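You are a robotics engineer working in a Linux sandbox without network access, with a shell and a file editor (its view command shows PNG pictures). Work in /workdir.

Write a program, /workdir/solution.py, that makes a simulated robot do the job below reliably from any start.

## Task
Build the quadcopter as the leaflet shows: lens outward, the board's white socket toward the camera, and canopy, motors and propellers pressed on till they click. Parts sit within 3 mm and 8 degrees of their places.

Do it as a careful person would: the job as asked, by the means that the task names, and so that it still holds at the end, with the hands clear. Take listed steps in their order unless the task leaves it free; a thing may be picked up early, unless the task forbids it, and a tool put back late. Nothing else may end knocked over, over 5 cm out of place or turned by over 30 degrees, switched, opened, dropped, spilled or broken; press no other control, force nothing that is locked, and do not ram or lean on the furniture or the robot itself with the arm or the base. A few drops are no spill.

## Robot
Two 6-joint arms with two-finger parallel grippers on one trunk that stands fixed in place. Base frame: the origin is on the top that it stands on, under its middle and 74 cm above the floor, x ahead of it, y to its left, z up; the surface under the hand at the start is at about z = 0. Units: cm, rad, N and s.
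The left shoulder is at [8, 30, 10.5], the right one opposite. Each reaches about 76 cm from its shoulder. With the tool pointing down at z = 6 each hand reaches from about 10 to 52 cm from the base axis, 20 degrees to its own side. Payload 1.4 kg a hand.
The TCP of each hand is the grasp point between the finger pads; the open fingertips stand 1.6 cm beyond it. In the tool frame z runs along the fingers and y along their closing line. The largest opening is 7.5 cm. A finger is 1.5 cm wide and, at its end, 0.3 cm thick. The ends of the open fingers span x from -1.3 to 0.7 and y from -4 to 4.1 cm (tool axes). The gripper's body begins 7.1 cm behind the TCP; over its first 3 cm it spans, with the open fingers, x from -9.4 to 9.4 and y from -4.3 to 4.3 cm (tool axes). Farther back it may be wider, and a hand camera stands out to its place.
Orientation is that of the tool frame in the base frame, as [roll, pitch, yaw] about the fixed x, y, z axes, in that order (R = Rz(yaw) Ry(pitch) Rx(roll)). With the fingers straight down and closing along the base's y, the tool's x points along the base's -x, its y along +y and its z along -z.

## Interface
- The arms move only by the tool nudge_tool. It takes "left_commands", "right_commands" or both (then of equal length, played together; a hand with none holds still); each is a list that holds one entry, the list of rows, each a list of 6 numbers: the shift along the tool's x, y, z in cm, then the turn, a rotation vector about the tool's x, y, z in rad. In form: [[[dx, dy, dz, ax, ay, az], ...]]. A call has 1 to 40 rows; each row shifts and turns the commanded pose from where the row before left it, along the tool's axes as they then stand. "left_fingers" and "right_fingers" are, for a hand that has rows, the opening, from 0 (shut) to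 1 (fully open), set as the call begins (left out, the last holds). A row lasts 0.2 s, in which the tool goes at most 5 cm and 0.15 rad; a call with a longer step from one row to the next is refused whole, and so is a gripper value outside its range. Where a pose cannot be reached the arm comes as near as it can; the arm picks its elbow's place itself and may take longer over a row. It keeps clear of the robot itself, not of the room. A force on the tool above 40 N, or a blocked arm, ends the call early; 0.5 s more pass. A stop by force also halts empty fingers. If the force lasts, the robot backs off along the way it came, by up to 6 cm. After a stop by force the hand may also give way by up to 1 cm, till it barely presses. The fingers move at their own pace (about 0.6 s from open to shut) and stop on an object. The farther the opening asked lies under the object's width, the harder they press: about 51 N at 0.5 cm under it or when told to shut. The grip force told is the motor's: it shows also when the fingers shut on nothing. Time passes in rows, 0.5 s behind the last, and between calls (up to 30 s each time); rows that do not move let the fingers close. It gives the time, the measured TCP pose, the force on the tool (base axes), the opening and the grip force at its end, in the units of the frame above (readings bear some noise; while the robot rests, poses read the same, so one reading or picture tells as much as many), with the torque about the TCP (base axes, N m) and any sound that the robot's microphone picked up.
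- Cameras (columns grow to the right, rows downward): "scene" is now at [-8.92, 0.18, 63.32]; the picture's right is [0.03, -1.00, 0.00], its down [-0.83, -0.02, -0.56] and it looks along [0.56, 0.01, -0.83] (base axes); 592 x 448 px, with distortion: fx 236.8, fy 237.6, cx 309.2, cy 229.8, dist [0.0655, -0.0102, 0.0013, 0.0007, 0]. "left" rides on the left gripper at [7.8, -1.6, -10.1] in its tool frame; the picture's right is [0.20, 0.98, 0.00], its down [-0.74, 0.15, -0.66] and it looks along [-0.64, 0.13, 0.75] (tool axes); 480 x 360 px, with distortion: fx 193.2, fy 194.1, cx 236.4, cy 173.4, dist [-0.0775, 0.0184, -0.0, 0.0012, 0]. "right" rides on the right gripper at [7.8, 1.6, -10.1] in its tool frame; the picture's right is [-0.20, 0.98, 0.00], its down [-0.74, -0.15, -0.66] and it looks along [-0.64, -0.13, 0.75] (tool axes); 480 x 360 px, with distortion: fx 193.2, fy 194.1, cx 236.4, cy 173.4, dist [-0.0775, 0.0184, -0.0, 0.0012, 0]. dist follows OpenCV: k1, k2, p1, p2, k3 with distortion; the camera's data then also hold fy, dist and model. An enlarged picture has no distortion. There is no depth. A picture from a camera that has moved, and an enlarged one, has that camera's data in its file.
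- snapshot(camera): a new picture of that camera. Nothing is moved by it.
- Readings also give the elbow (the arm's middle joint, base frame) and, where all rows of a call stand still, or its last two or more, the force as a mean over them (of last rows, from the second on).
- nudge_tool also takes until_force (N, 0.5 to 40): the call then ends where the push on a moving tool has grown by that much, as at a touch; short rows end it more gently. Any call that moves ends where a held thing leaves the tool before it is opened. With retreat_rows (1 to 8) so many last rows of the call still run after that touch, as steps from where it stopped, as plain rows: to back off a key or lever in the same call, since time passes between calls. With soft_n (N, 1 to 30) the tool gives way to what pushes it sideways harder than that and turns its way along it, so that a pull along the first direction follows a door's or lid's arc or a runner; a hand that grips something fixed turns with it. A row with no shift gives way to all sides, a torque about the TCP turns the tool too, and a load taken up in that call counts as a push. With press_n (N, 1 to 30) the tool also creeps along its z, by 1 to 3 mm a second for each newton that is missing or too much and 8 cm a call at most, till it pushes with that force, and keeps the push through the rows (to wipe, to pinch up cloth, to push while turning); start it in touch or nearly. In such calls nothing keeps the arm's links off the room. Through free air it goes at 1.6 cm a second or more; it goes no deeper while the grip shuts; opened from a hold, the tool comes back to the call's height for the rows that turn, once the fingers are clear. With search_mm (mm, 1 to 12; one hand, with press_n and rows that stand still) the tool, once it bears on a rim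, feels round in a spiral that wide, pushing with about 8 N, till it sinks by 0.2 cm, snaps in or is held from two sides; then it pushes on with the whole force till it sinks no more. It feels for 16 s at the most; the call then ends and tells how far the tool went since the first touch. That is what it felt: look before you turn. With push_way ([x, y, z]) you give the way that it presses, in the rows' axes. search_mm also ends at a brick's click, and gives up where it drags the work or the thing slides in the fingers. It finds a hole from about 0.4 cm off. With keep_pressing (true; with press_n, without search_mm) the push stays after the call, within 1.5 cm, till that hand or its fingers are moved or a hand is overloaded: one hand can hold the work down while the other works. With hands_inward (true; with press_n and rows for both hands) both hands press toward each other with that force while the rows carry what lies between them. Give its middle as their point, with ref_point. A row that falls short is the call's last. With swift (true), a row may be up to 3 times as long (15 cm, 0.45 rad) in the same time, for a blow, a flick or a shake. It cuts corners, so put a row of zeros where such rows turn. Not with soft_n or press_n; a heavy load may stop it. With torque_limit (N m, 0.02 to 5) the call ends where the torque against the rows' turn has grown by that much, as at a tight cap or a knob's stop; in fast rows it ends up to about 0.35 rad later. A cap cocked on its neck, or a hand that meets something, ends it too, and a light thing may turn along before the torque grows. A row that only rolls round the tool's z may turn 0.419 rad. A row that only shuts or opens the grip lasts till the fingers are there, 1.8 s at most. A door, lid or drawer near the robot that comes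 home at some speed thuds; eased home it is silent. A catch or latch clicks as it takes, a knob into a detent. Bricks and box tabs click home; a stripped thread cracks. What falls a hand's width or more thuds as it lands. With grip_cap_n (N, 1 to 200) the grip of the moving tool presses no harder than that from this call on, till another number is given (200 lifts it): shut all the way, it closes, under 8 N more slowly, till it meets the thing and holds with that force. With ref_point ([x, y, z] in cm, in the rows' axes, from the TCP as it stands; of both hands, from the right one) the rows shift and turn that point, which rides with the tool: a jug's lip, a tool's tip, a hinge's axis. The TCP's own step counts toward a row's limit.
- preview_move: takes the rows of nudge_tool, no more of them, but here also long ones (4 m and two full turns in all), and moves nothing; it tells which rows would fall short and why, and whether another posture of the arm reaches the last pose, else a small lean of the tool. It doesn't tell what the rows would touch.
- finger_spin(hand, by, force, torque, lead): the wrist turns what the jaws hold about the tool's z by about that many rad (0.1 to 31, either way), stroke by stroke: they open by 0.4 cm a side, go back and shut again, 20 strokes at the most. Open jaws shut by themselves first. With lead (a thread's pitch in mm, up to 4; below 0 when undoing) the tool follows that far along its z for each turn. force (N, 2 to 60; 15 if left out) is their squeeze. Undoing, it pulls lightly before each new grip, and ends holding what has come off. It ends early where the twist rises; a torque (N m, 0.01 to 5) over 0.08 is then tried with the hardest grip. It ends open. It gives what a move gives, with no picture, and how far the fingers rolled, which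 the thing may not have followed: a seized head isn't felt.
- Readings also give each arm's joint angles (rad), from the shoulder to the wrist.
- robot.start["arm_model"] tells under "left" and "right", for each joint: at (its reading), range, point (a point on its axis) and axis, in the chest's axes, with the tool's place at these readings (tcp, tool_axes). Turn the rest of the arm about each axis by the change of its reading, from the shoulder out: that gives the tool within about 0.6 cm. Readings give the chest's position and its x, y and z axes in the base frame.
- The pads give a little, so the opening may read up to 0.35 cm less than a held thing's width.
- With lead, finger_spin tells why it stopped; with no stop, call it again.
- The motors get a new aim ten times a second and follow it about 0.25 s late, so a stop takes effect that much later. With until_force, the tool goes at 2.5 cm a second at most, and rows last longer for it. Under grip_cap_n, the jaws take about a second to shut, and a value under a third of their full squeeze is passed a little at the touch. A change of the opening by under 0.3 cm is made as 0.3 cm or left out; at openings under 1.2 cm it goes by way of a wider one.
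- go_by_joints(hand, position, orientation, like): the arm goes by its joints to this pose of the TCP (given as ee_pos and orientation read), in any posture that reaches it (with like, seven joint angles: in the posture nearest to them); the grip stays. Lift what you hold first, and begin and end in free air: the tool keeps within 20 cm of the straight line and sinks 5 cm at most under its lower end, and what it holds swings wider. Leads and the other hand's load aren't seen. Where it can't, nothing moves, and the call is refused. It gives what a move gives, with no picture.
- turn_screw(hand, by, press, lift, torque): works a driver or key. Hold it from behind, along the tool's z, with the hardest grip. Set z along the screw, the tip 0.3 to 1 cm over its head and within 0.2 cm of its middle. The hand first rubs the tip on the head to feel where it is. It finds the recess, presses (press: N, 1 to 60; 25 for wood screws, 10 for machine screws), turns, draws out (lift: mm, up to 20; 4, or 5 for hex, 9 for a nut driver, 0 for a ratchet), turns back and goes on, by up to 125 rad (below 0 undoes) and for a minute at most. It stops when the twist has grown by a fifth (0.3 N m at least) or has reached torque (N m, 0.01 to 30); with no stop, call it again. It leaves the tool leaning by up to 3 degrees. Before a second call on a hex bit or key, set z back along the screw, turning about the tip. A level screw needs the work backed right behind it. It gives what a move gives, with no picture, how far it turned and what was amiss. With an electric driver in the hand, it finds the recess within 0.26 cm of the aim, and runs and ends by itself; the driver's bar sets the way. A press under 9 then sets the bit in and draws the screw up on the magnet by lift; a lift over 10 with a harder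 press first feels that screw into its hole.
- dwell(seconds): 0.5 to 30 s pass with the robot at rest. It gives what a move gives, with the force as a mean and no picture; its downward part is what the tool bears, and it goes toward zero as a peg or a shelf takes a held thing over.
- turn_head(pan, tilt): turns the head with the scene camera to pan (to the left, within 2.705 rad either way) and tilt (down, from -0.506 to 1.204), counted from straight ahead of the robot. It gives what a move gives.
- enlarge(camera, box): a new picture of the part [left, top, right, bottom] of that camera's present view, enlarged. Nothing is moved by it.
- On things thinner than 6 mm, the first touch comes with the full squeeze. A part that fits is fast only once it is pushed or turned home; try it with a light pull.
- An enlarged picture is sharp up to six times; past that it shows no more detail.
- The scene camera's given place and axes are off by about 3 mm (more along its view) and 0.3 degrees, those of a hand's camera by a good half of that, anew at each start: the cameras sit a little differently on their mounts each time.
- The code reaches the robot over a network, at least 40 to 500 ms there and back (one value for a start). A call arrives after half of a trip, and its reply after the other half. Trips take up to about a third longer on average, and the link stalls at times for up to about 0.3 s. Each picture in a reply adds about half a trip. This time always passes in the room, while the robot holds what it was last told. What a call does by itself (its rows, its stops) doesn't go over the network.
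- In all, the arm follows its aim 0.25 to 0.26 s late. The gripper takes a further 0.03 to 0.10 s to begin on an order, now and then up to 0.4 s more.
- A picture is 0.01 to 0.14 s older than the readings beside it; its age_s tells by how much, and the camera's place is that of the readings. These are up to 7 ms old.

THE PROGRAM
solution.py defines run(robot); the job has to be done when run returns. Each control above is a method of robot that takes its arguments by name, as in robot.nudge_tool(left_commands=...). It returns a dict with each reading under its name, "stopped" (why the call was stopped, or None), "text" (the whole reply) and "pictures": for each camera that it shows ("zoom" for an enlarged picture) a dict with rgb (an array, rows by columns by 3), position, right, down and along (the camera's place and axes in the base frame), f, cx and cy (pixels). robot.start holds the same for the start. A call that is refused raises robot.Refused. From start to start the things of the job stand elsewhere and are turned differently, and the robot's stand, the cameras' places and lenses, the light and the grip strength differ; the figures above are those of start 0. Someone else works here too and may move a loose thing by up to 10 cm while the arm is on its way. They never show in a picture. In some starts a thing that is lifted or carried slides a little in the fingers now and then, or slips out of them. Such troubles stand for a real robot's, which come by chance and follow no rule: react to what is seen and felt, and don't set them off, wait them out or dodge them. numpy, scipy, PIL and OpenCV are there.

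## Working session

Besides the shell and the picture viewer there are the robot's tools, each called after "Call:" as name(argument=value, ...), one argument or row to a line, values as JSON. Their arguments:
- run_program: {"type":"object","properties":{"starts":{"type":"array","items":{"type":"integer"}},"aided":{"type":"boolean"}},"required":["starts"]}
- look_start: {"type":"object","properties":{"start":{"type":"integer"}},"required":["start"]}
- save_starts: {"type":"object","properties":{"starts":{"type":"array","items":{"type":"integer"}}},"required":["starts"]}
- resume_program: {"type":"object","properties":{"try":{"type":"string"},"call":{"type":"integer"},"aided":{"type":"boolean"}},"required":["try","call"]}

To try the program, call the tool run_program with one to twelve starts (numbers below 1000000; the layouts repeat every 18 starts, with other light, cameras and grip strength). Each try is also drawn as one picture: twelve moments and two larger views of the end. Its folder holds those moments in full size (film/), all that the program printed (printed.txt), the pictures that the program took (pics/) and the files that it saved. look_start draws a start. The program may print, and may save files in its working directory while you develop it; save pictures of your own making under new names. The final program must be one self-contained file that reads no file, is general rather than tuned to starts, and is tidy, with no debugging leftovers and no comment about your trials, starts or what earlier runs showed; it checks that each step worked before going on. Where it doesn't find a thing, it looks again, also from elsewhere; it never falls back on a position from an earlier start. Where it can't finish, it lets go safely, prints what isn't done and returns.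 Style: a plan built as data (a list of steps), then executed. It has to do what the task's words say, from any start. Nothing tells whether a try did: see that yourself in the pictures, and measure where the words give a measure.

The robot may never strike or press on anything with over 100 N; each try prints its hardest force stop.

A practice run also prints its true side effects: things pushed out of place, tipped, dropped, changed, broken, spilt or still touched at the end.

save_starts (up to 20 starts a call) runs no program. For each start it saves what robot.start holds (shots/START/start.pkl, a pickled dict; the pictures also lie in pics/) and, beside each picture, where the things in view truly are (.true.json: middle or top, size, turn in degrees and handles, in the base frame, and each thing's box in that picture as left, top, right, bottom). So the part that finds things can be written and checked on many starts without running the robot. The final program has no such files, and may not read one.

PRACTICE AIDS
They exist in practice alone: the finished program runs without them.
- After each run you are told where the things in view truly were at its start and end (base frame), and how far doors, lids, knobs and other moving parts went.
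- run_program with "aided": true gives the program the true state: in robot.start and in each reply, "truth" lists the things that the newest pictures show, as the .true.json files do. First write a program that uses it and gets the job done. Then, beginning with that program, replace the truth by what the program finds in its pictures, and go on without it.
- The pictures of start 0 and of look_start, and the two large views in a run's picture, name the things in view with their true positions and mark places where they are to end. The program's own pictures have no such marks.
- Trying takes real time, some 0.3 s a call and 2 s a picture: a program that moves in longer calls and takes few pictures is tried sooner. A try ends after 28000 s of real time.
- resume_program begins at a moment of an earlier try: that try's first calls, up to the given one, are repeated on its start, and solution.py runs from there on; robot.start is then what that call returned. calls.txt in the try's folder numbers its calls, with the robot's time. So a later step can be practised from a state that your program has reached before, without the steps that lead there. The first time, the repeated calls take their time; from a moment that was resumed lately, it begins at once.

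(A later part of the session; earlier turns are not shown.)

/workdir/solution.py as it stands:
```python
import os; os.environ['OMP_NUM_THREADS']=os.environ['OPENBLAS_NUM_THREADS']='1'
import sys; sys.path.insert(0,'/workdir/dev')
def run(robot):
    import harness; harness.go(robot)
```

Call:
run_program(
  starts=[90,91,92,93,94,95,96,97,98,99,100,101],
)

```text
start 90: the program ran to its end; ended at 763 s after 638 calls; force stops 0; side effects: none; picture: runs/039_start90/film.png
truly, at the start (base frame, cm): quadcopter frame middle [31.3, 10.9, 2.0], turned -85.0 degrees; flight battery middle [20.2, 25.4, 0.8], turned 55.0 degrees; flight board middle [30.6, 27.8, 1.9], turned -68.0 degrees; quadcopter motor middle [17.7, 3.0, 0.9], turned -11.0 degrees; quadcopter motor middle [38.2, 44.3, 0.9], turned -13.0 degrees; quadcopter motor middle [42.3, 33.1, 0.9], turned -11.0 degrees; quadcopter motor middle [16.8, 17.7, 0.9], turned 158.0 degrees; orange propeller middle [29.3, -3.1, 0.6], turned -118.0 degrees; blue propeller middle [14.1, -6.6, 0.6], turned -10.0 degrees; orange propeller middle [44.9, 2.2, 0.6], turned 130.0 degrees; blue propeller middle [33.7, -29.1, 1.5], turned -109.0 degrees; white canopy middle [46.5, 13.1, 1.3], turned -85.0 degrees; board rest middle [30.6, 27.8, 0.7], turned -68.0 degrees; propeller board middle [33.0, -19.6, 0.8], turned -120.0 degrees; quadcopter leaflet middle [61.8, 6.7, 13.3], turned -89.0 degrees
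truly, at the end (base frame, cm): quadcopter frame middle [31.3, 11.0, 2.0], turned -85.0 degrees; flight battery middle [31.3, 11.0, 2.4], turned -85.0 degrees; flight board middle [31.3, 11.1, 4.1], turned -85.0 degrees; flight camera middle [26.1, 10.6, 2.8], turned -85.0 degrees; quadcopter motor middle [25.7, 4.3, 3.1], turned 17.0 degrees; quadcopter motor middle [36.9, 17.8, 3.1], turned 117.0 degrees; quadcopter motor middle [38.1, 5.5, 3.1], turned 89.0 degrees; quadcopter motor middle [24.6, 16.6, 3.1], turned -124.0 degrees; orange propeller middle [24.6, 16.6, 4.4], turned -84.0 degrees; blue propeller middle [25.7, 4.3, 4.4], turned -85.0 degrees; orange propeller middle [38.1, 5.5, 4.4], turned 96.0 degrees; blue propeller middle [36.9, 17.8, 4.4], turned 96.0 degrees; white canopy middle [31.3, 11.0, 4.5], turned -85.0 degrees; board rest middle [30.6, 27.8, 0.7], turned -68.0 degrees; propeller board middle [33.0, -19.6, 0.8], turned -120.0 degrees
The quadcopter is built.
calls 638 clock 758.1 wall 1081 cpu 58

start 91: the program ran to its end; ended at 687 s after 630 calls; force stops 0; side effects: none; picture: runs/039_start91/film.png
truly, at the start (base frame, cm): quadcopter frame middle [22.8, 7.4, 2.0], turned -81.0 degrees; flight battery middle [31.4, 34.0, 0.8], turned 176.0 degrees; flight board middle [36.0, 24.3, 1.9], turned -122.0 degrees; flight camera middle [23.3, 33.1, 1.2], turned 50.0 degrees; quadcopter motor middle [38.2, 15.3, 0.9], turned -116.0 degrees; quadcopter motor middle [44.7, 46.0, 0.9], turned 5.0 degrees; quadcopter motor middle [34.6, 9.6, 0.9], turned 155.0 degrees; quadcopter motor middle [46.6, 17.0, 0.9], turned 178.0 degrees; orange propeller middle [42.4, -29.5, 0.6], turned 14.0 degrees; blue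 propeller middle [17.6, -15.4, 0.6], turned -137.0 degrees; orange propeller middle [40.9, 4.0, 0.6], turned -96.0 degrees; blue propeller middle [34.0, -13.8, 1.5], turned 95.0 degrees; white canopy middle [46.1, -1.6, 1.3], turned -90.0 degrees; board rest middle [36.0, 24.3, 0.7], turned -122.0 degrees; propeller board middle [34.8, -14.5, 0.8], turned -90.0 degrees; quadcopter leaflet middle [60.9, 10.0, 13.3], turned -90.0 degrees
truly, at the end (base frame, cm): quadcopter frame middle [23.0, 7.4, 2.0], turned -82.0 degrees; flight battery middle [23.0, 7.5, 2.4], turned 98.0 degrees; flight board middle [23.0, 7.5, 4.1], turned -82.0 degrees; flight camera middle [17.8, 6.6, 2.8], turned -82.0 degrees; quadcopter motor middle [17.8, 0.4, 3.1], turned -74.0 degrees; quadcopter motor middle [28.2, 14.5, 3.1], turned 164.0 degrees; quadcopter motor middle [16.0, 12.6, 3.1], turned 177.0 degrees; quadcopter motor middle [30.0, 2.2, 3.1], turned -96.0 degrees; orange propeller middle [30.0, 2.2, 4.4], turned 98.0 degrees; blue propeller middle [17.8, 0.4, 4.4], turned 99.0 degrees; orange propeller middle [16.0, 12.6, 4.4], turned -81.0 degrees; blue propeller middle [28.2, 14.5, 4.4], turned 100.0 degrees; white canopy middle [23.0, 7.4, 4.5], turned -82.0 degrees; board rest middle [36.0, 24.3, 0.7], turned -122.0 degrees; propeller board middle [34.8, -14.5, 0.8], turned -90.0 degrees
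The quadcopter is built.
calls 630 clock 683.9 wall 999 cpu 47

start 92: the program ran to its end; ended at 900 s after 753 calls; force stops 0; side effects: none; picture: runs/039_start92/film.png
truly, at the start (base frame, cm): quadcopter frame middle [17.4, -2.9, 2.0], turned 89.0 degrees; flight battery middle [13.3, 10.2, 0.8], turned -75.0 degrees; flight board middle [38.9, 20.5, 1.9], turned -106.0 degrees; flight camera middle [32.4, 16.5, 1.2], turned 5.0 degrees; quadcopter motor middle [40.4, -2.6, 0.9], turned -32.0 degrees; quadcopter motor middle [31.6, 8.1, 0.9], turned -39.0 degrees; quadcopter motor middle [32.0, 29.3, 0.9], turned -79.0 degrees; quadcopter motor middle [27.4, 14.7, 0.9], turned 151.0 degrees; orange propeller middle [13.9, -20.5, 0.6], turned 4.0 degrees; blue propeller middle [27.9, -21.7, 1.5], turned -114.0 degrees; orange propeller middle [38.7, -10.5, 0.6], turned -173.0 degrees; blue propeller middle [21.7, -18.3, 0.6], turned -89.0 degrees; white canopy middle [43.6, -27.7, 1.3], turned -166.0 degrees; board rest middle [38.9, 20.5, 0.7], turned -106.0 degrees; propeller board middle [30.8, -25.6, 0.8], turned -88.0 degrees; quadcopter leaflet middle [56.4, 0.8, 13.3], turned -91.0 degrees
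truly, at the end (base frame, cm): quadcopter frame middle [17.4, -3.5, 2.0], turned 86.0 degrees; flight battery middle [17.4, -3.6, 2.4], turned 86.0 degrees; flight board middle [17.4, -3.5, 4.1], turned 86.0 degrees; flight camera middle [22.5, -4.0, 2.8], turned 86.0 degrees; quadcopter motor middle [23.1, -10.2, 3.1], turned -131.0 degrees; quadcopter motor middle [24.0, 2.2, 3.1], turned -62.0 degrees; quadcopter motor middle [10.7, -9.2, 3.1], turned 166.0 degrees; quadcopter motor middle [11.7, 3.1, 3.1], turned -147.0 degrees; orange propeller middle [11.7, 3.1, 4.4], turned -95.0 degrees; blue propeller middle [10.7, -9.2, 4.4], turned -95.0 degrees; orange propeller middle [23.1, -10.2, 4.4], turned -94.0 degrees; blue propeller middle [24.0, 2.2, 4.4], turned 85.0 degrees; white canopy middle [17.4, -3.5, 4.5], turned -94.0 degrees; propeller board middle [30.8, -25.6, 0.8], turned -88.0 degrees; board rest middle [38.9, 20.5, 0.7], turned -106.0 degrees
canopy over the board: the canopy is not where it was
rear left motor: the left arm was stopped: stopped in row 5 (left hand): the held thing left the tool; the commanded pose is now the measured one
rear left motor: the left arm was stopped: stopped in row 5 (left hand): the held thing left the tool; the commanded pose is now the measured one
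front right propeller: the orange slides off its seat
The quadcopter is built.
calls 753 clock 896.0 wall 1331 cpu 78

start 93: the program ran to its end; ended at 679 s after 626 calls; force stops 0; side effects: none; picture: runs/039_start93/film.png
truly, at the start (base frame, cm): quadcopter frame middle [21.6, 15.6, 2.0], turned 55.0 degrees; flight battery middle [45.3, 37.5, 0.8], turned 36.0 degrees; flight board middle [45.5, 27.4, 1.9], turned -94.0 degrees; flight camera middle [37.8, 26.4, 1.2], turned -112.0 degrees; quadcopter motor middle [38.7, 38.4, 0.9], turned -59.0 degrees; quadcopter motor middle [37.1, 5.1, 0.9], turned -2.0 degrees; quadcopter motor middle [47.7, 21.2, 0.9], turned -126.0 degrees; quadcopter motor middle [34.4, 31.4, 0.9], turned -52.0 degrees; orange propeller middle [40.7, 0.2, 1.5], turned 4.0 degrees; blue propeller middle [24.8, -25.6, 0.6], turned 18.0 degrees; orange propeller middle [39.0, 18.5, 0.6], turned 25.0 degrees; blue propeller middle [41.7, -6.6, 1.5], turned 166.0 degrees; white canopy middle [43.6, 9.5, 1.3], turned -104.0 degrees; board rest middle [45.5, 27.4, 0.7], turned -94.0 degrees; propeller board middle [41.9, -9.3, 0.8], turned -82.0 degrees; quadcopter leaflet middle [62.1, 11.8, 13.3], turned -90.0 degrees
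truly, at the end (base frame, cm): quadcopter frame middle [21.9, 15.4, 2.0], turned 54.0 degrees; flight battery middle [21.9, 15.4, 2.4], turned 54.0 degrees; flight board middle [22.0, 15.4, 4.1], turned 54.0 degrees; flight camera middle [26.1, 12.3, 2.8], turned 54.0 degrees; quadcopter motor middle [20.6, 24.1, 3.1], turned -106.0 degrees; quadcopter motor middle [23.2, 6.7, 3.1], turned 70.0 degrees; quadcopter motor middle [13.3, 14.1, 3.1], turned -141.0 degrees; quadcopter motor middle [30.6, 16.7, 3.1], turned -135.0 degrees; orange propeller middle [23.2, 6.7, 4.4], turned 54.0 degrees; blue propeller middle [13.3, 14.1, 4.4], turned 53.0 degrees; orange propeller middle [20.6, 24.1, 4.4], turned 53.0 degrees; blue propeller middle [30.6, 16.7, 4.4], turned 54.0 degrees; white canopy middle [21.9, 15.4, 4.5], turned -126.0 degrees; board rest middle [45.5, 27.4, 0.7], turned -94.0 degrees; propeller board middle [41.9, -9.3, 0.8], turned -82.0 degrees
The quadcopter is built.
calls 626 clock 674.3 wall 1009 cpu 53

start 94: the program ran to its end; ended at 745 s after 603 calls; force stops 0; side effects: none; picture: runs/039_start94/film.png
truly, at the start (base frame, cm): quadcopter frame middle [18.0, -9.3, 2.0], turned 98.0 degrees; flight battery middle [40.2, 20.0, 0.8], turned -148.0 degrees; flight board middle [37.7, 8.6, 1.9], turned -61.0 degrees; flight camera middle [28.3, 4.4, 1.2], turned -114.0 degrees; quadcopter motor middle [11.0, 2.6, 0.9], turned -41.0 degrees; quadcopter motor middle [45.1, 10.7, 0.9], turned -150.0 degrees; quadcopter motor middle [21.8, 5.9, 0.9], turned 174.0 degrees; quadcopter motor middle [35.3, -0.2, 0.9], turned 175.0 degrees; blue propeller middle [44.5, -15.4, 0.6], turned 122.0 degrees; orange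 propeller middle [31.9, -13.0, 0.6], turned -85.0 degrees; blue propeller middle [49.8, -43.1, 0.6], turned -14.0 degrees; white canopy middle [40.7, -29.2, 1.3], turned -64.0 degrees; propeller board middle [23.1, -34.1, 0.8], turned -64.0 degrees; board rest middle [37.7, 8.6, 0.7], turned -61.0 degrees; quadcopter leaflet middle [60.9, -10.0, 13.3], turned -90.0 degrees; scrap tray middle [18.8, 56.5, 1.1], turned -90.0 degrees
truly, at the end (base frame, cm): quadcopter frame middle [17.8, -9.4, 2.0], turned 98.0 degrees; flight battery middle [17.8, -9.4, 2.4], turned -82.0 degrees; flight board middle [17.8, -9.3, 4.1], turned 98.0 degrees; flight camera middle [23.0, -8.6, 2.8], turned 98.0 degrees; quadcopter motor middle [10.8, -4.1, 3.1], turned -58.0 degrees; quadcopter motor middle [12.6, -16.4, 3.1], turned -102.0 degrees; quadcopter motor middle [23.1, -2.3, 3.1], turned -29.0 degrees; quadcopter motor middle [24.8, -14.6, 3.1], turned 104.0 degrees; orange propeller middle [10.8, -4.1, 4.4], turned 98.0 degrees; blue propeller middle [23.1, -2.3, 4.4], turned 98.0 degrees; orange propeller middle [24.8, -14.6, 4.4], turned -82.0 degrees; blue propeller middle [12.6, -16.4, 4.4], turned 98.0 degrees; white canopy middle [17.8, -9.4, 4.5], turned 8.0 degrees; propeller board middle [23.1, -34.1, 0.8], turned -64.0 degrees; board rest middle [37.7, 8.6, 0.7], turned -61.0 degrees; scrap tray middle [18.8, 56.5, 1.1], turned -90.0 degrees
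The quadcopter is built.
calls 603 clock 737.8 wall 1058 cpu 47

start 95: the program ran to its end; ended at 989 s after 772 calls; force stops 0; side effects: none; picture: runs/039_start95/film.png
truly, at the start (base frame, cm): quadcopter frame middle [27.8, 1.4, 2.0], turned 99.0 degrees; flight battery middle [43.3, 25.0, 0.8], turned -83.0 degrees; flight board middle [44.4, 16.3, 1.9], turned -97.0 degrees; flight camera middle [44.9, 7.9, 1.2], turned 23.0 degrees; quadcopter motor middle [41.7, -7.0, 0.9], turned 3.0 degrees; quadcopter motor middle [51.4, 34.0, 0.9], turned 148.0 degrees; quadcopter motor middle [23.0, 14.4, 0.9], turned -145.0 degrees; quadcopter motor middle [31.7, 20.4, 0.9], turned 2.0 degrees; orange propeller middle [39.1, 1.3, 0.6], turned 89.0 degrees; blue propeller middle [20.2, -13.7, 0.6], turned -178.0 degrees; orange propeller middle [41.3, -18.1, 1.5], turned 105.0 degrees; blue propeller middle [16.2, -21.3, 0.6], turned -41.0 degrees; white canopy middle [45.7, 0.4, 1.3], turned 71.0 degrees; propeller board middle [40.7, -26.5, 0.8], turned -75.0 degrees; board rest middle [44.4, 16.3, 0.7], turned -97.0 degrees; quadcopter leaflet middle [60.9, 0.0, 13.3], turned -90.0 degrees
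truly, at the end (base frame, cm): quadcopter frame middle [27.8, 1.5, 2.0], turned 100.0 degrees; flight battery middle [27.9, 1.5, 2.4], turned -80.0 degrees; flight board middle [27.8, 1.6, 4.1], turned 100.0 degrees; flight camera middle [33.0, 2.4, 2.8], turned 100.0 degrees; quadcopter motor middle [35.0, -3.5, 3.1], turned -83.0 degrees; quadcopter motor middle [22.8, -5.7, 3.1], turned -27.0 degrees; quadcopter motor middle [20.7, 6.5, 3.1], turned -2.0 degrees; quadcopter motor middle [32.9, 8.7, 3.1], turned 133.0 degrees; orange propeller middle [35.0, -3.5, 4.4], turned 100.0 degrees; blue propeller middle [32.9, 8.7, 4.4], turned 100.0 degrees; orange propeller middle [20.7, 6.5, 4.4], turned 99.0 degrees; blue propeller middle [22.8, -5.7, 4.4], turned 100.0 degrees; white canopy middle [27.8, 1.5, 4.5], turned 10.0 degrees; propeller board middle [40.7, -26.5, 0.8], turned -75.0 degrees; board rest middle [44.4, 16.3, 0.7], turned -97.0 degrees
front right motor: the right arm was stopped: stopped in row 3 (right hand): the held thing left the tool; the commanded pose is now the measured one
front left motor: the left arm was stopped: stopped in row 3 (left hand): the held thing left the tool; the commanded pose is now the measured one
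rear left motor: the right arm was stopped: stopped in row 13 (right hand): the held thing left the tool; the commanded pose is now the measured one
rear right motor: the left arm was stopped: stopped in row 7 (left hand): the held thing left the tool; the commanded pose is now the measured one
The quadcopter is built.
calls 772 clock 979.7 wall 1425 cpu 83

start 96: the program ran to its end; ended at 840 s after 635 calls; force stops 0; side effects: none; picture: runs/039_start96/film.png
truly, at the start (base frame, cm): quadcopter frame middle [26.7, -2.4, 2.0], turned -93.0 degrees; flight battery middle [33.3, 20.3, 0.8], turned 169.0 degrees; flight board middle [40.2, 23.3, 1.9], turned -96.0 degrees; flight camera middle [30.9, 35.2, 1.2], turned -56.0 degrees; quadcopter motor middle [30.9, 26.2, 0.9], turned 24.0 degrees; quadcopter motor middle [22.4, 19.1, 0.9], turned 49.0 degrees; quadcopter motor middle [15.7, 10.2, 0.9], turned 93.0 degrees; quadcopter motor middle [50.3, 24.1, 0.9], turned -45.0 degrees; orange propeller middle [43.3, 7.5, 0.6], turned -113.0 degrees; blue propeller middle [53.7, -30.2, 0.6], turned 43.0 degrees; orange propeller middle [15.4, -22.7, 0.6], turned 173.0 degrees; blue propeller middle [41.9, -6.0, 0.6], turned -180.0 degrees; white canopy middle [23.2, -35.6, 1.3], turned 14.0 degrees; board rest middle [40.2, 23.3, 0.7], turned -96.0 degrees; propeller board middle [34.8, -24.5, 0.8], turned -90.0 degrees; quadcopter leaflet middle [60.4, -0.6, 13.3], turned -93.0 degrees
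truly, at the end (base frame, cm): quadcopter frame middle [26.6, -2.5, 2.0], turned -93.0 degrees; flight battery middle [26.6, -2.5, 2.4], turned -92.0 degrees; flight board middle [26.7, -2.4, 4.1], turned -92.0 degrees; flight camera middle [21.4, -2.2, 2.8], turned -93.0 degrees; quadcopter motor middle [32.6, -8.9, 3.1], turned -126.0 degrees; quadcopter motor middle [20.2, -8.4, 3.1], turned -176.0 degrees; quadcopter motor middle [20.7, 4.0, 3.1], turned -115.0 degrees; quadcopter motor middle [33.1, 3.5, 3.1], turned 24.0 degrees; orange propeller middle [20.7, 4.0, 4.4], turned -92.0 degrees; blue propeller middle [33.1, 3.5, 4.4], turned 88.0 degrees; orange propeller middle [32.6, -8.9, 4.4], turned -93.0 degrees; blue propeller middle [20.2, -8.4, 4.4], turned -93.0 degrees; white canopy middle [26.6, -2.5, 4.5], turned 87.0 degrees; propeller board middle [34.8, -24.5, 0.8], turned -90.0 degrees; board rest middle [40.2, 23.3, 0.7], turned -96.0 degrees
rear right motor: the motor is no longer where it was
The quadcopter is built.
calls 635 clock 830.5 wall 1168 cpu 56

start 97: the program ran to its end; ended at 617 s after 587 calls; force stops 0; side effects: none; picture: runs/039_start97/film.png
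truly, at the start (base frame, cm): quadcopter frame middle [14.3, -0.1, 2.0], turned -82.0 degrees; flight battery middle [39.7, 6.5, 0.8], turned 44.0 degrees; flight board middle [30.8, 5.0, 1.9], turned -96.0 degrees; flight camera middle [25.4, 38.1, 1.2], turned 39.0 degrees; quadcopter motor middle [41.4, 16.9, 0.9], turned 89.0 degrees; quadcopter motor middle [21.2, 13.7, 0.9], turned -65.0 degrees; quadcopter motor middle [48.1, 27.9, 0.9], turned -92.0 degrees; quadcopter motor middle [14.7, 19.9, 0.9], turned 101.0 degrees; orange propeller middle [28.8, 17.8, 0.6], turned 37.0 degrees; blue propeller middle [22.9, -36.0, 0.6], turned -14.0 degrees; orange propeller middle [30.1, -26.8, 1.5], turned 15.0 degrees; blue propeller middle [21.1, -14.3, 0.6], turned -106.0 degrees; white canopy middle [45.9, -1.2, 1.3], turned -81.0 degrees; propeller board middle [34.8, -24.5, 0.8], turned -90.0 degrees; board rest middle [30.8, 5.0, 0.7], turned -96.0 degrees; quadcopter leaflet middle [61.5, 1.8, 13.3], turned -91.0 degrees
truly, at the end (base frame, cm): quadcopter frame middle [14.1, -0.2, 2.0], turned -84.0 degrees; flight battery middle [14.1, -0.2, 2.4], turned -83.0 degrees; flight camera middle [8.9, -0.7, 2.8], turned -84.0 degrees; quadcopter motor middle [20.9, -5.7, 3.1], turned -114.0 degrees; quadcopter motor middle [7.2, 5.3, 3.1], turned -151.0 degrees; quadcopter motor middle [19.5, 6.7, 3.1], turned 119.0 degrees; quadcopter motor middle [8.6, -7.1, 3.1], turned -20.0 degrees; orange propeller middle [7.2, 5.3, 4.4], turned -83.0 degrees; blue propeller middle [19.5, 6.7, 4.4], turned 97.0 degrees; orange propeller middle [20.9, -5.7, 4.4], turned 96.0 degrees; blue propeller middle [8.6, -7.1, 4.4], turned -84.0 degrees; white canopy middle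 [14.1, -0.2, 4.5], turned -174.0 degrees; propeller board middle [34.8, -24.5, 0.8], turned -90.0 degrees; board rest middle [30.8, 5.0, 0.7], turned -96.0 degrees
The quadcopter is built.
calls 587 clock 615.1 wall 944 cpu 45

start 98: the program ran to its end; ended at 875 s after 692 calls; force stops 0; side effects: none; picture: runs/039_start98/film.png
truly, at the start (base frame, cm): quadcopter frame middle [40.7, -3.1, 2.0], turned -79.0 degrees; flight battery middle [19.3, 17.4, 0.8], turned -58.0 degrees; flight board middle [35.7, 11.2, 1.9], turned -102.0 degrees; flight camera middle [28.7, 27.2, 1.2], turned 121.0 degrees; quadcopter motor middle [23.2, 32.4, 0.9], turned 47.0 degrees; quadcopter motor middle [49.5, 21.9, 0.9], turned -134.0 degrees; quadcopter motor middle [26.4, 2.0, 0.9], turned 41.0 degrees; quadcopter motor middle [23.2, -5.4, 0.9], turned 11.0 degrees; orange propeller middle [49.3, -34.9, 0.6], turned 135.0 degrees; blue propeller middle [18.9, 8.0, 0.6], turned -54.0 degrees; orange propeller middle [13.9, -7.4, 0.6], turned 25.0 degrees; blue propeller middle [29.2, -38.9, 0.6], turned 139.0 degrees; white canopy middle [45.4, -23.9, 1.3], turned -27.0 degrees; propeller board middle [34.8, -24.5, 0.8], turned -90.0 degrees; board rest middle [35.7, 11.2, 0.7], turned -102.0 degrees; quadcopter leaflet middle [61.1, -3.1, 13.3], turned -90.0 degrees
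truly, at the end (base frame, cm): quadcopter frame middle [40.9, -2.7, 2.0], turned -80.0 degrees; flight battery middle [40.9, -2.7, 2.4], turned -79.0 degrees; flight board middle [40.9, -2.8, 4.1], turned -80.0 degrees; flight camera middle [35.8, -3.6, 2.8], turned -80.0 degrees; quadcopter motor middle [45.9, 4.5, 3.1], turned 127.0 degrees; quadcopter motor middle [48.1, -7.7, 3.1], turned -172.0 degrees; quadcopter motor middle [33.7, 2.3, 3.1], turned -54.0 degrees; quadcopter motor middle [35.9, -10.0, 3.1], turned 168.0 degrees; orange propeller middle [48.1, -7.7, 4.4], turned -80.0 degrees; blue propeller middle [35.9, -10.0, 4.4], turned 101.0 degrees; orange propeller middle [33.7, 2.3, 4.4], turned 101.0 degrees; blue propeller middle [45.9, 4.5, 4.4], turned -79.0 degrees; white canopy middle [40.9, -2.7, 4.5], turned -80.0 degrees; propeller board middle [34.8, -24.5, 0.8], turned -90.0 degrees; board rest middle [35.7, 11.2, 0.7], turned -102.0 degrees
rear left motor: the frame is not where it should be
The quadcopter is built.
calls 692 clock 870.7 wall 1290 cpu 56

start 99: the program ran to its end; ended at 642 s after 650 calls; force stops 0; side effects: none; picture: runs/039_start99/film.png
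truly, at the start (base frame, cm): quadcopter frame middle [17.1, 1.7, 2.0], turned -93.0 degrees; flight battery middle [30.1, 33.4, 0.8], turned 117.0 degrees; flight board middle [35.1, 16.6, 1.9], turned -60.0 degrees; flight camera middle [40.3, 24.8, 1.2], turned 50.0 degrees; quadcopter motor middle [30.1, 2.3, 0.9], turned -177.0 degrees; quadcopter motor middle [17.5, 12.8, 0.9], turned -59.0 degrees; quadcopter motor middle [30.3, -4.0, 0.9], turned -124.0 degrees; quadcopter motor middle [5.8, 10.4, 0.9], turned -67.0 degrees; orange propeller middle [38.3, -28.0, 0.6], turned 141.0 degrees; blue propeller middle [-0.5, -19.6, 0.6], turned -135.0 degrees; orange propeller middle [12.7, -21.7, 0.6], turned 91.0 degrees; blue propeller middle [24.4, -27.1, 1.5], turned 161.0 degrees; white canopy middle [35.4, -12.8, 1.3], turned -88.0 degrees; board rest middle [35.1, 16.6, 0.7], turned -60.0 degrees; propeller board middle [25.3, -25.6, 0.8], turned -88.0 degrees; quadcopter leaflet middle [50.9, 0.0, 13.3], turned -90.0 degrees
truly, at the end (base frame, cm): quadcopter frame middle [17.2, 1.6, 2.0], turned -93.0 degrees; flight battery middle [17.3, 1.6, 2.4], turned 87.0 degrees; flight board middle [17.3, 1.6, 4.1], turned -93.0 degrees; flight camera middle [12.1, 2.0, 2.8], turned -93.0 degrees; quadcopter motor middle [23.8, 7.5, 3.1], turned -95.0 degrees; quadcopter motor middle [10.7, -4.2, 3.1], turned -3.0 degrees; quadcopter motor middle [23.0, -4.9, 3.1], turned -36.0 degrees; quadcopter motor middle [11.4, 8.2, 3.1], turned 19.0 degrees; orange propeller middle [23.0, -4.9, 4.4], turned -93.0 degrees; blue propeller middle [10.7, -4.2, 4.4], turned 86.0 degrees; orange propeller middle [11.4, 8.2, 4.4], turned -93.0 degrees; blue propeller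 middle [23.8, 7.5, 4.4], turned -94.0 degrees; white canopy middle [17.2, 1.6, 4.5], turned -3.0 degrees; propeller board middle [25.3, -25.6, 0.8], turned -88.0 degrees; board rest middle [35.1, 16.6, 0.7], turned -60.0 degrees
front right propeller: the fingers did not close on the orange
The quadcopter is built.
calls 650 clock 638.0 wall 955 cpu 53

start 100: the program ran to its end; ended at 766 s after 757 calls; force stops 0; side effects: none; picture: runs/039_start100/film.png
truly, at the start (base frame, cm): quadcopter frame middle [15.3, -3.4, 2.0], turned -1.0 degrees; flight battery middle [35.9, 28.8, 0.8], turned -34.0 degrees; flight board middle [40.1, 8.1, 1.9], turned -94.0 degrees; flight camera middle [34.4, -5.8, 1.2], turned -121.0 degrees; quadcopter motor middle [46.6, -23.6, 0.9], turned -145.0 degrees; quadcopter motor middle [29.3, -6.7, 0.9], turned 25.0 degrees; quadcopter motor middle [21.7, 9.2, 0.9], turned -98.0 degrees; quadcopter motor middle [44.3, -6.1, 0.9], turned 19.0 degrees; orange propeller middle [54.4, -35.7, 0.6], turned 20.0 degrees; blue propeller middle [14.5, -46.8, 0.6], turned 17.0 degrees; orange propeller middle [20.4, -18.4, 0.6], turned 171.0 degrees; blue propeller middle [44.1, -34.5, 0.6], turned -104.0 degrees; white canopy middle [40.9, -16.6, 1.3], turned 155.0 degrees; propeller board middle [34.8, -34.5, 0.8], turned -90.0 degrees; board rest middle [40.1, 8.1, 0.7], turned -94.0 degrees; quadcopter leaflet middle [61.5, -7.8, 13.3], turned -92.0 degrees
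truly, at the end (base frame, cm): quadcopter frame middle [15.6, -3.4, 2.0], turned -1.0 degrees; flight battery middle [15.5, -3.4, 2.4], turned 179.0 degrees; flight board middle [15.6, -3.4, 4.1], turned -1.0 degrees; flight camera middle [15.5, -8.6, 2.8], turned -1.0 degrees; quadcopter motor middle [9.5, 2.9, 3.1], turned 179.0 degrees; quadcopter motor middle [9.3, -9.5, 3.1], turned -8.0 degrees; quadcopter motor middle [21.7, -9.7, 3.1], turned -154.0 degrees; quadcopter motor middle [21.9, 2.7, 3.1], turned 55.0 degrees; orange propeller middle [21.9, 2.7, 4.4], turned -1.0 degrees; blue propeller middle [9.5, 2.9, 4.4], turned 179.0 degrees; orange propeller middle [9.3, -9.5, 4.4], turned -1.0 degrees; blue propeller middle [21.7, -9.7, 4.4], turned 179.0 degrees; white canopy middle [15.6, -3.4, 4.5], turned 179.0 degrees; propeller board middle [34.8, -34.5, 0.8], turned -90.0 degrees; board rest middle [40.1, 8.1, 0.7], turned -94.0 degrees; scrap tray middle [18.8, 56.5, 1.1], turned -90.0 degrees
rear right motor: the motor is not where it was
rear right motor: the motor is not where it was
rear right motor: the motor is not where it was
rear right motor: the motor is not where it was
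rear left propeller: the orange is not where it was
The quadcopter is built.
calls 757 clock 761.9 wall 1150 cpu 90

start 101: the program ran to its end; ended at 753 s after 596 calls; force stops 0; side effects: none; picture: runs/039_start101/film.png
truly, at the start (base frame, cm): quadcopter frame middle [16.7, 2.6, 2.0], turned 81.0 degrees; flight battery middle [27.6, 20.5, 0.8], turned 106.0 degrees; flight board middle [39.2, 24.1, 1.9], turned -99.0 degrees; flight camera middle [17.4, 15.6, 1.2], turned -130.0 degrees; quadcopter motor middle [24.9, 31.3, 0.9], turned 29.0 degrees; quadcopter motor middle [12.0, 16.6, 0.9], turned -60.0 degrees; quadcopter motor middle [41.9, 15.0, 0.9], turned 63.0 degrees; orange propeller middle [19.8, -11.8, 0.6], turned -112.0 degrees; blue propeller middle [43.4, -27.9, 0.6], turned 95.0 degrees; orange propeller middle [36.7, 2.6, 0.6], turned 142.0 degrees; blue propeller middle [24.1, -37.4, 0.6], turned 12.0 degrees; white canopy middle [12.4, -16.0, 1.3], turned -86.0 degrees; board rest middle [39.2, 24.1, 0.7], turned -99.0 degrees; propeller board middle [29.8, -19.5, 0.8], turned -90.0 degrees; quadcopter leaflet middle [55.9, 5.0, 13.3], turned -90.0 degrees
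truly, at the end (base frame, cm): quadcopter frame middle [16.7, 2.7, 2.0], turned 80.0 degrees; flight battery middle [16.7, 2.6, 2.4], turned 80.0 degrees; flight board middle [16.7, 2.6, 4.1], turned 80.0 degrees; flight camera middle [21.8, 1.8, 2.8], turned 80.0 degrees; quadcopter motor middle [11.7, 9.9, 3.1], turned 173.0 degrees; quadcopter motor middle [21.7, -4.5, 3.1], turned -30.0 degrees; quadcopter motor middle [9.5, -2.4, 3.1], turned -20.0 degrees; quadcopter motor middle [23.9, 7.7, 3.1], turned -28.0 degrees; orange propeller middle [21.7, -4.5, 4.4], turned -100.0 degrees; blue propeller middle [23.9, 7.7, 4.4], turned -100.0 degrees; orange propeller middle [11.7, 9.9, 4.4], turned 80.0 degrees; blue propeller middle [9.5, -2.4, 4.4], turned 80.0 degrees; white canopy middle [16.7, 2.7, 4.5], turned 80.0 degrees; propeller board middle [29.8, -19.5, 0.8], turned -90.0 degrees; board rest middle [39.2, 24.1, 0.7], turned -99.0 degrees
The quadcopter is built.
calls 596 clock 748.1 wall 1073 cpu 49
```

```bash
cd /workdir && cat > dev/tr.sh <<'E'
#!/bin/bash
# usage: tr.sh RUN START NTH [before] [after]; lines round a Trouble
f=/workdir/runs/$(printf %03d $1)_start$2/log.txt
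grep -v "^guess\|^room\|^slide\|^preview\|^rest" $f > /tmp/l.txt
n=$(grep -n "^Trouble" /tmp/l.txt | sed -n $3p | cut -d: -f1)
sed -n "$((n-${4:-8})),$((n+${5:-0}))p" /tmp/l.txt | sed "s/'//g; s/grip_cap_n/cap/; s/left_fingers/f/; s/right_fingers/f/" | cut -c1-${6:-135}
E
chmod +x dev/tr.sh; echo 100; dev/tr.sh 39 100 1 12 0; grep "survey\|Trouble\|MOVE" runs/039_start100/log.txt | sed -n '/Trouble/,$p' | head -22 | cut -c1-170; echo 100b;  dev/tr.sh 39 100 5 6; echo 99; dev/tr.sh 39 99 1 12; echo 98; dev/tr.sh 39 98 1 8;  echo 96; dev/tr.sh 39 96 1 7; echo 92; dev/tr.sh 39 92 4 6; grep MOVE runs/039_start92/log.txt | tail -7
```

```text
100
384 t414 L3  -> [21.07 2.02 8.86] F0 0 -2 w2.44 g0  
  #160 find frame m0.84 n148 [0.07 -0.06 0.08] [0.23 0.28 -0.12]
  #161 refit motor m0.67 n420 [-0.01 -0.07 0.15] [0.15 -0.55 -0.24]
SEATED motor [-0.01 -0.07 0.15] [0.15 -0.55 -0.24]
  #162 refit motor m0.62 n420 [0.01 -0.01 0.00] [0.01 -0.01 0.31]
===== rear right motor step 11 call 386 wall 586
MOVE right True 36.00 36.81 8.00 1.80
388 t418 L12  -> [25.44 29.96 33.14] F-0 -1 -1 w2.44 g0  
391 t420 R2 {cap: 200, f: 0.45} -> [25.76 -30.51 32.90] F-0 0 -1 w3.37 g0  
393 t422 R9  -> [45.31 -26.39 4.86] F0 0 0 w3.37 g0  
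  #163 recognise motor m0.00 n0 [0.00 0.00 0.00] [0.00 0.00 0.00]
  #164 recognise motor m0.25 n0 [9.55 -0.95 0.45] [-147.05 103.75 0.04]
Trouble the motor is not where it was 
Trouble the motor is not where it was 
  #165 survey res(40.0,8.7,0.6) fra(14.9,-3.0,2.0) pla(34.5,-34.4,0.7) mot(46.3,-23.3,0.9L) ora(20.0,-18.1,0.6) ora(54.3,-35.5,0.6) blu(14.0,-46.5,0.6) blu(43.8,-34.2,0.6
MOVE right True 36.00 36.81 10.50 1.80
Trouble the motor is not where it was 
  #168 survey res(40.0,8.7,0.6) fra(14.9,-3.0,2.0) pla(34.5,-34.4,0.7) mot(46.3,-23.3,0.9L) ora(20.0,-18.1,0.6) ora(54.3,-35.5,0.6) blu(14.0,-46.4,0.6) blu(43.8,-34.2,0.6
MOVE right True 30.00 37.08 12.99 1.80
Trouble the motor is not where it was 
  #171 survey res(40.0,8.7,0.6) fra(14.9,-3.0,2.0) pla(34.5,-34.4,0.7) mot(46.3,-23.3,0.9L) ora(20.0,-18.1,0.6) ora(54.2,-35.5,0.6) blu(14.0,-46.5,0.6) blu(43.8,-34.2,0.6
MOVE right True 42.00 36.54 14.74 1.80
Trouble the motor is not where it was 
  #174 survey res(40.0,8.7,0.6) fra(14.9,-3.0,2.0) pla(34.5,-34.4,0.7) mot(46.3,-23.3,0.9L) ora(20.0,-18.1,0.6) ora(54.2,-35.5,0.6) blu(14.0,-46.4,0.6) blu(43.8,-34.2,0.6
MOVE right True 24.00 43.08 15.84 1.80
MOVE left False 4.77 6.01 2.64 1.80
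MOVE right False 1.20 0.49 2.88 1.50
MOVE right False 1.43 0.65 3.20 1.50
MOVE right False 12.52 11.84 7.70 1.50
MOVE right True 40.59 42.00 15.83 1.50
Trouble the orange is not where it was 
  #236 survey res(40.0,8.7,0.6) fra(15.1,-3.0,2.0) pla(35.0,-34.4,0.7) ora(62.7,-38.4,0.8) blu(14.0,-46.4,0.6)
MOVE right True 41.12 42.00 13.62 1.50
MOVE left False 2.50 0.01 4.34 1.50
MOVE right False 7.59 5.75 4.16 1.50
100b
  #233 recognise orange m0.89 n0 [0.68 3.20 -0.37] [0.60 3.42 -0.53]
MOVE right True 40.59 42.00 15.83 1.50
624 t639 R2 {cap: 200, f: 0.41} -> [52.54 -38.46 5.94] F1 -1 0 w3.09 g0  
626 t642 R12  -> [53.71 -35.68 4.78] F-3 1 -0 w3.09 g0  
  #234 recognise orange m0.00 n0 [0.00 0.00 0.00] [0.00 0.00 0.00]
  #235 recognise orange m0.00 n0 [0.00 0.00 0.00] [0.00 0.00 0.00]
Trouble the orange is not where it was 
99
  #174 touch orange m0.90 n323 [0.01 -0.03 -0.03] [0.08 -0.15 0.06]
miss [0.11 0.04 -0.64] [0.15 -0.11 -0.23]
442 t448 R1  -> [12.51 -22.51 3.04] F0 1 2 w3.09 g0  {right hand out of reach, approached as far as the arm can: "row 1 (row 1: the arm
  #175 touch orange m0.91 n324 [-0.00 -0.00 0.01] [-0.17 -0.01 -0.03]
miss [0.11 0.04 -0.63] [-0.02 -0.12 -0.26]
444 t449 R1  -> [12.51 -22.51 3.03] F0 2 3 w3.09 g0  {right hand out of reach, approached as far as the arm can: "row 1 (row 1: the arm
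  #176 touch orange m0.91 n323 [0.00 0.00 -0.00] [0.04 -0.09 0.06]
miss [0.11 0.04 -0.62] [0.02 -0.21 -0.20]
446 t450 R1  -> [12.51 -22.51 3.03] F0 2 2 w3.09 g0  {right hand out of reach, approached as far as the arm can: "row 1 (row 1: the arm
  #177 touch orange m0.92 n324 [0.00 0.00 -0.00] [-0.05 -0.07 0.01]
miss [0.11 0.05 -0.62] [-0.04 -0.28 -0.19]
448 t453 R5 {cap: 35, f: 0.0} -> [12.52 -22.51 3.03] F1 1 1 w0.00 g29  
Trouble the fingers did not close on the orange 
98
  #139 load motor m0.70 n450 [-0.03 0.01 0.01] [0.02 0.25 0.13]
  #140 find frame m0.77 n116 [0.42 0.00 0.07] [-0.29 -1.14 -0.05]
349 t436 L8  -> [48.03 -7.22 6.13] F1 -2 1 w1.71 g31  
  #141 refit frame m0.84 n30 [-0.24 -0.22 -0.06] [0.01 0.08 0.18]
  #142 load motor m0.69 n151 [0.08 -0.05 -0.04] [-0.58 -0.84 0.02]
miss [0.02 0.34 1.86] [-0.02 0.18 -0.23] F [1.40 -1.60 1.00]
351 t439 L7  -> [47.77 -7.22 6.27] F2 -3 0 w1.71 g31  
  #143 refit frame m0.87 n23 [-0.01 0.01 0.01] [-0.01 0.02 0.03]
Trouble the frame is not where it should be 
96
389 t524 L29  -> [24.86 9.83 6.06] F2 -1 1 w3.38 g0  
  #154 recognise motor m0.71 n0 [0.12 -0.24 -0.07] [129.29 125.10 -0.63]
391 t526 L3  -> [25.10 9.69 2.72] F0 -0 1 w3.38 g0  
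  #155 touch motor m0.53 n470 [-0.05 0.03 -0.02] [-0.00 0.01 0.23]
miss [-0.06 0.00 -0.96] [0.18 -0.28 -0.10]
393 t528 L1  -> [25.08 9.82 1.78] F-0 1 1 w3.38 g0  
  #156 touch motor m0.17 n487 [0.04 0.12 0.00] [-0.54 0.51 3.21]
Trouble the motor is no longer where it was 
92
  #213 refit frame m0.72 n82 [0.01 -0.02 0.01] [-0.05 0.00 -0.08]
  #214 load orange m0.91 n248 [0.00 0.01 -0.01] [-0.09 0.12 -0.11]
miss [-0.03 -0.01 0.08] [0.15 0.36 0.23] F [0.90 0.60 4.40]
ENTER orange 0.08
573 t707 R8 {press_n: 12} -> [22.85 -8.39 5.87] F0 4 11 w1.39 g33  
574 t709 R8 {press_n: 20} -> [22.78 -9.58 5.43] F1 4 20 w1.39 g34  
Trouble the orange slides off its seat 
MOVE left True 24.00 43.08 7.77 1.80
MOVE left False 0.40 0.53 1.14 1.80
MOVE right False 6.49 5.63 3.63 1.50
MOVE right False 6.29 6.01 5.80 1.50
MOVE right False 1.05 0.17 4.54 1.50
MOVE right False 0.98 0.12 3.47 1.50
MOVE right False 10.17 6.21 3.65 1.50
```

```bash
cd /workdir; ls; wc -l src/*.py; cat dev/build.py
```

```text
dev
mont.py
pics
runs
shots
solution.py
src
start0
tmp
   180 src/a_geometry.py
   121 src/b_shapes.py
   217 src/c_fitting.py
   237 src/d_arms.py
   358 src/e_planning.py
   206 src/f_survey.py
   239 src/g_bench.py
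   301 src/h_hands.py
   121 src/i_job.py
  1980 total
"""Joins src/*.py into solution.py, without the log(...) lines."""
import glob,re,sys,subprocess
HEAD='''"""Builds the quadcopter of the leaflet with two arms.

The scene camera finds the parts by fitting their shapes to its pictures. Each hand's camera then learns its arm's
errors, and guides the hand as it takes a part, stands it up or hands it on if need be, and puts it in its seat.
"""
'''
parts=[]
for f in sorted(glob.glob('/workdir/src/*.py')):
    parts.append(''.join(l for l in open(f) if not re.match(r'\s*log\(',l)).strip('\n'))
text=HEAD+'\n\n\n'.join(parts)+'\n'
compile(text,'solution.py','exec'); assert not re.search(r'(?<![.\w])log\(',text)
out=sys.argv[1] if len(sys.argv)>1 else '/workdir/solution.py'
open(out,'w').write(text); print(out,len(text.splitlines()),'lines; longest',max(map(len,text.splitlines())))
```

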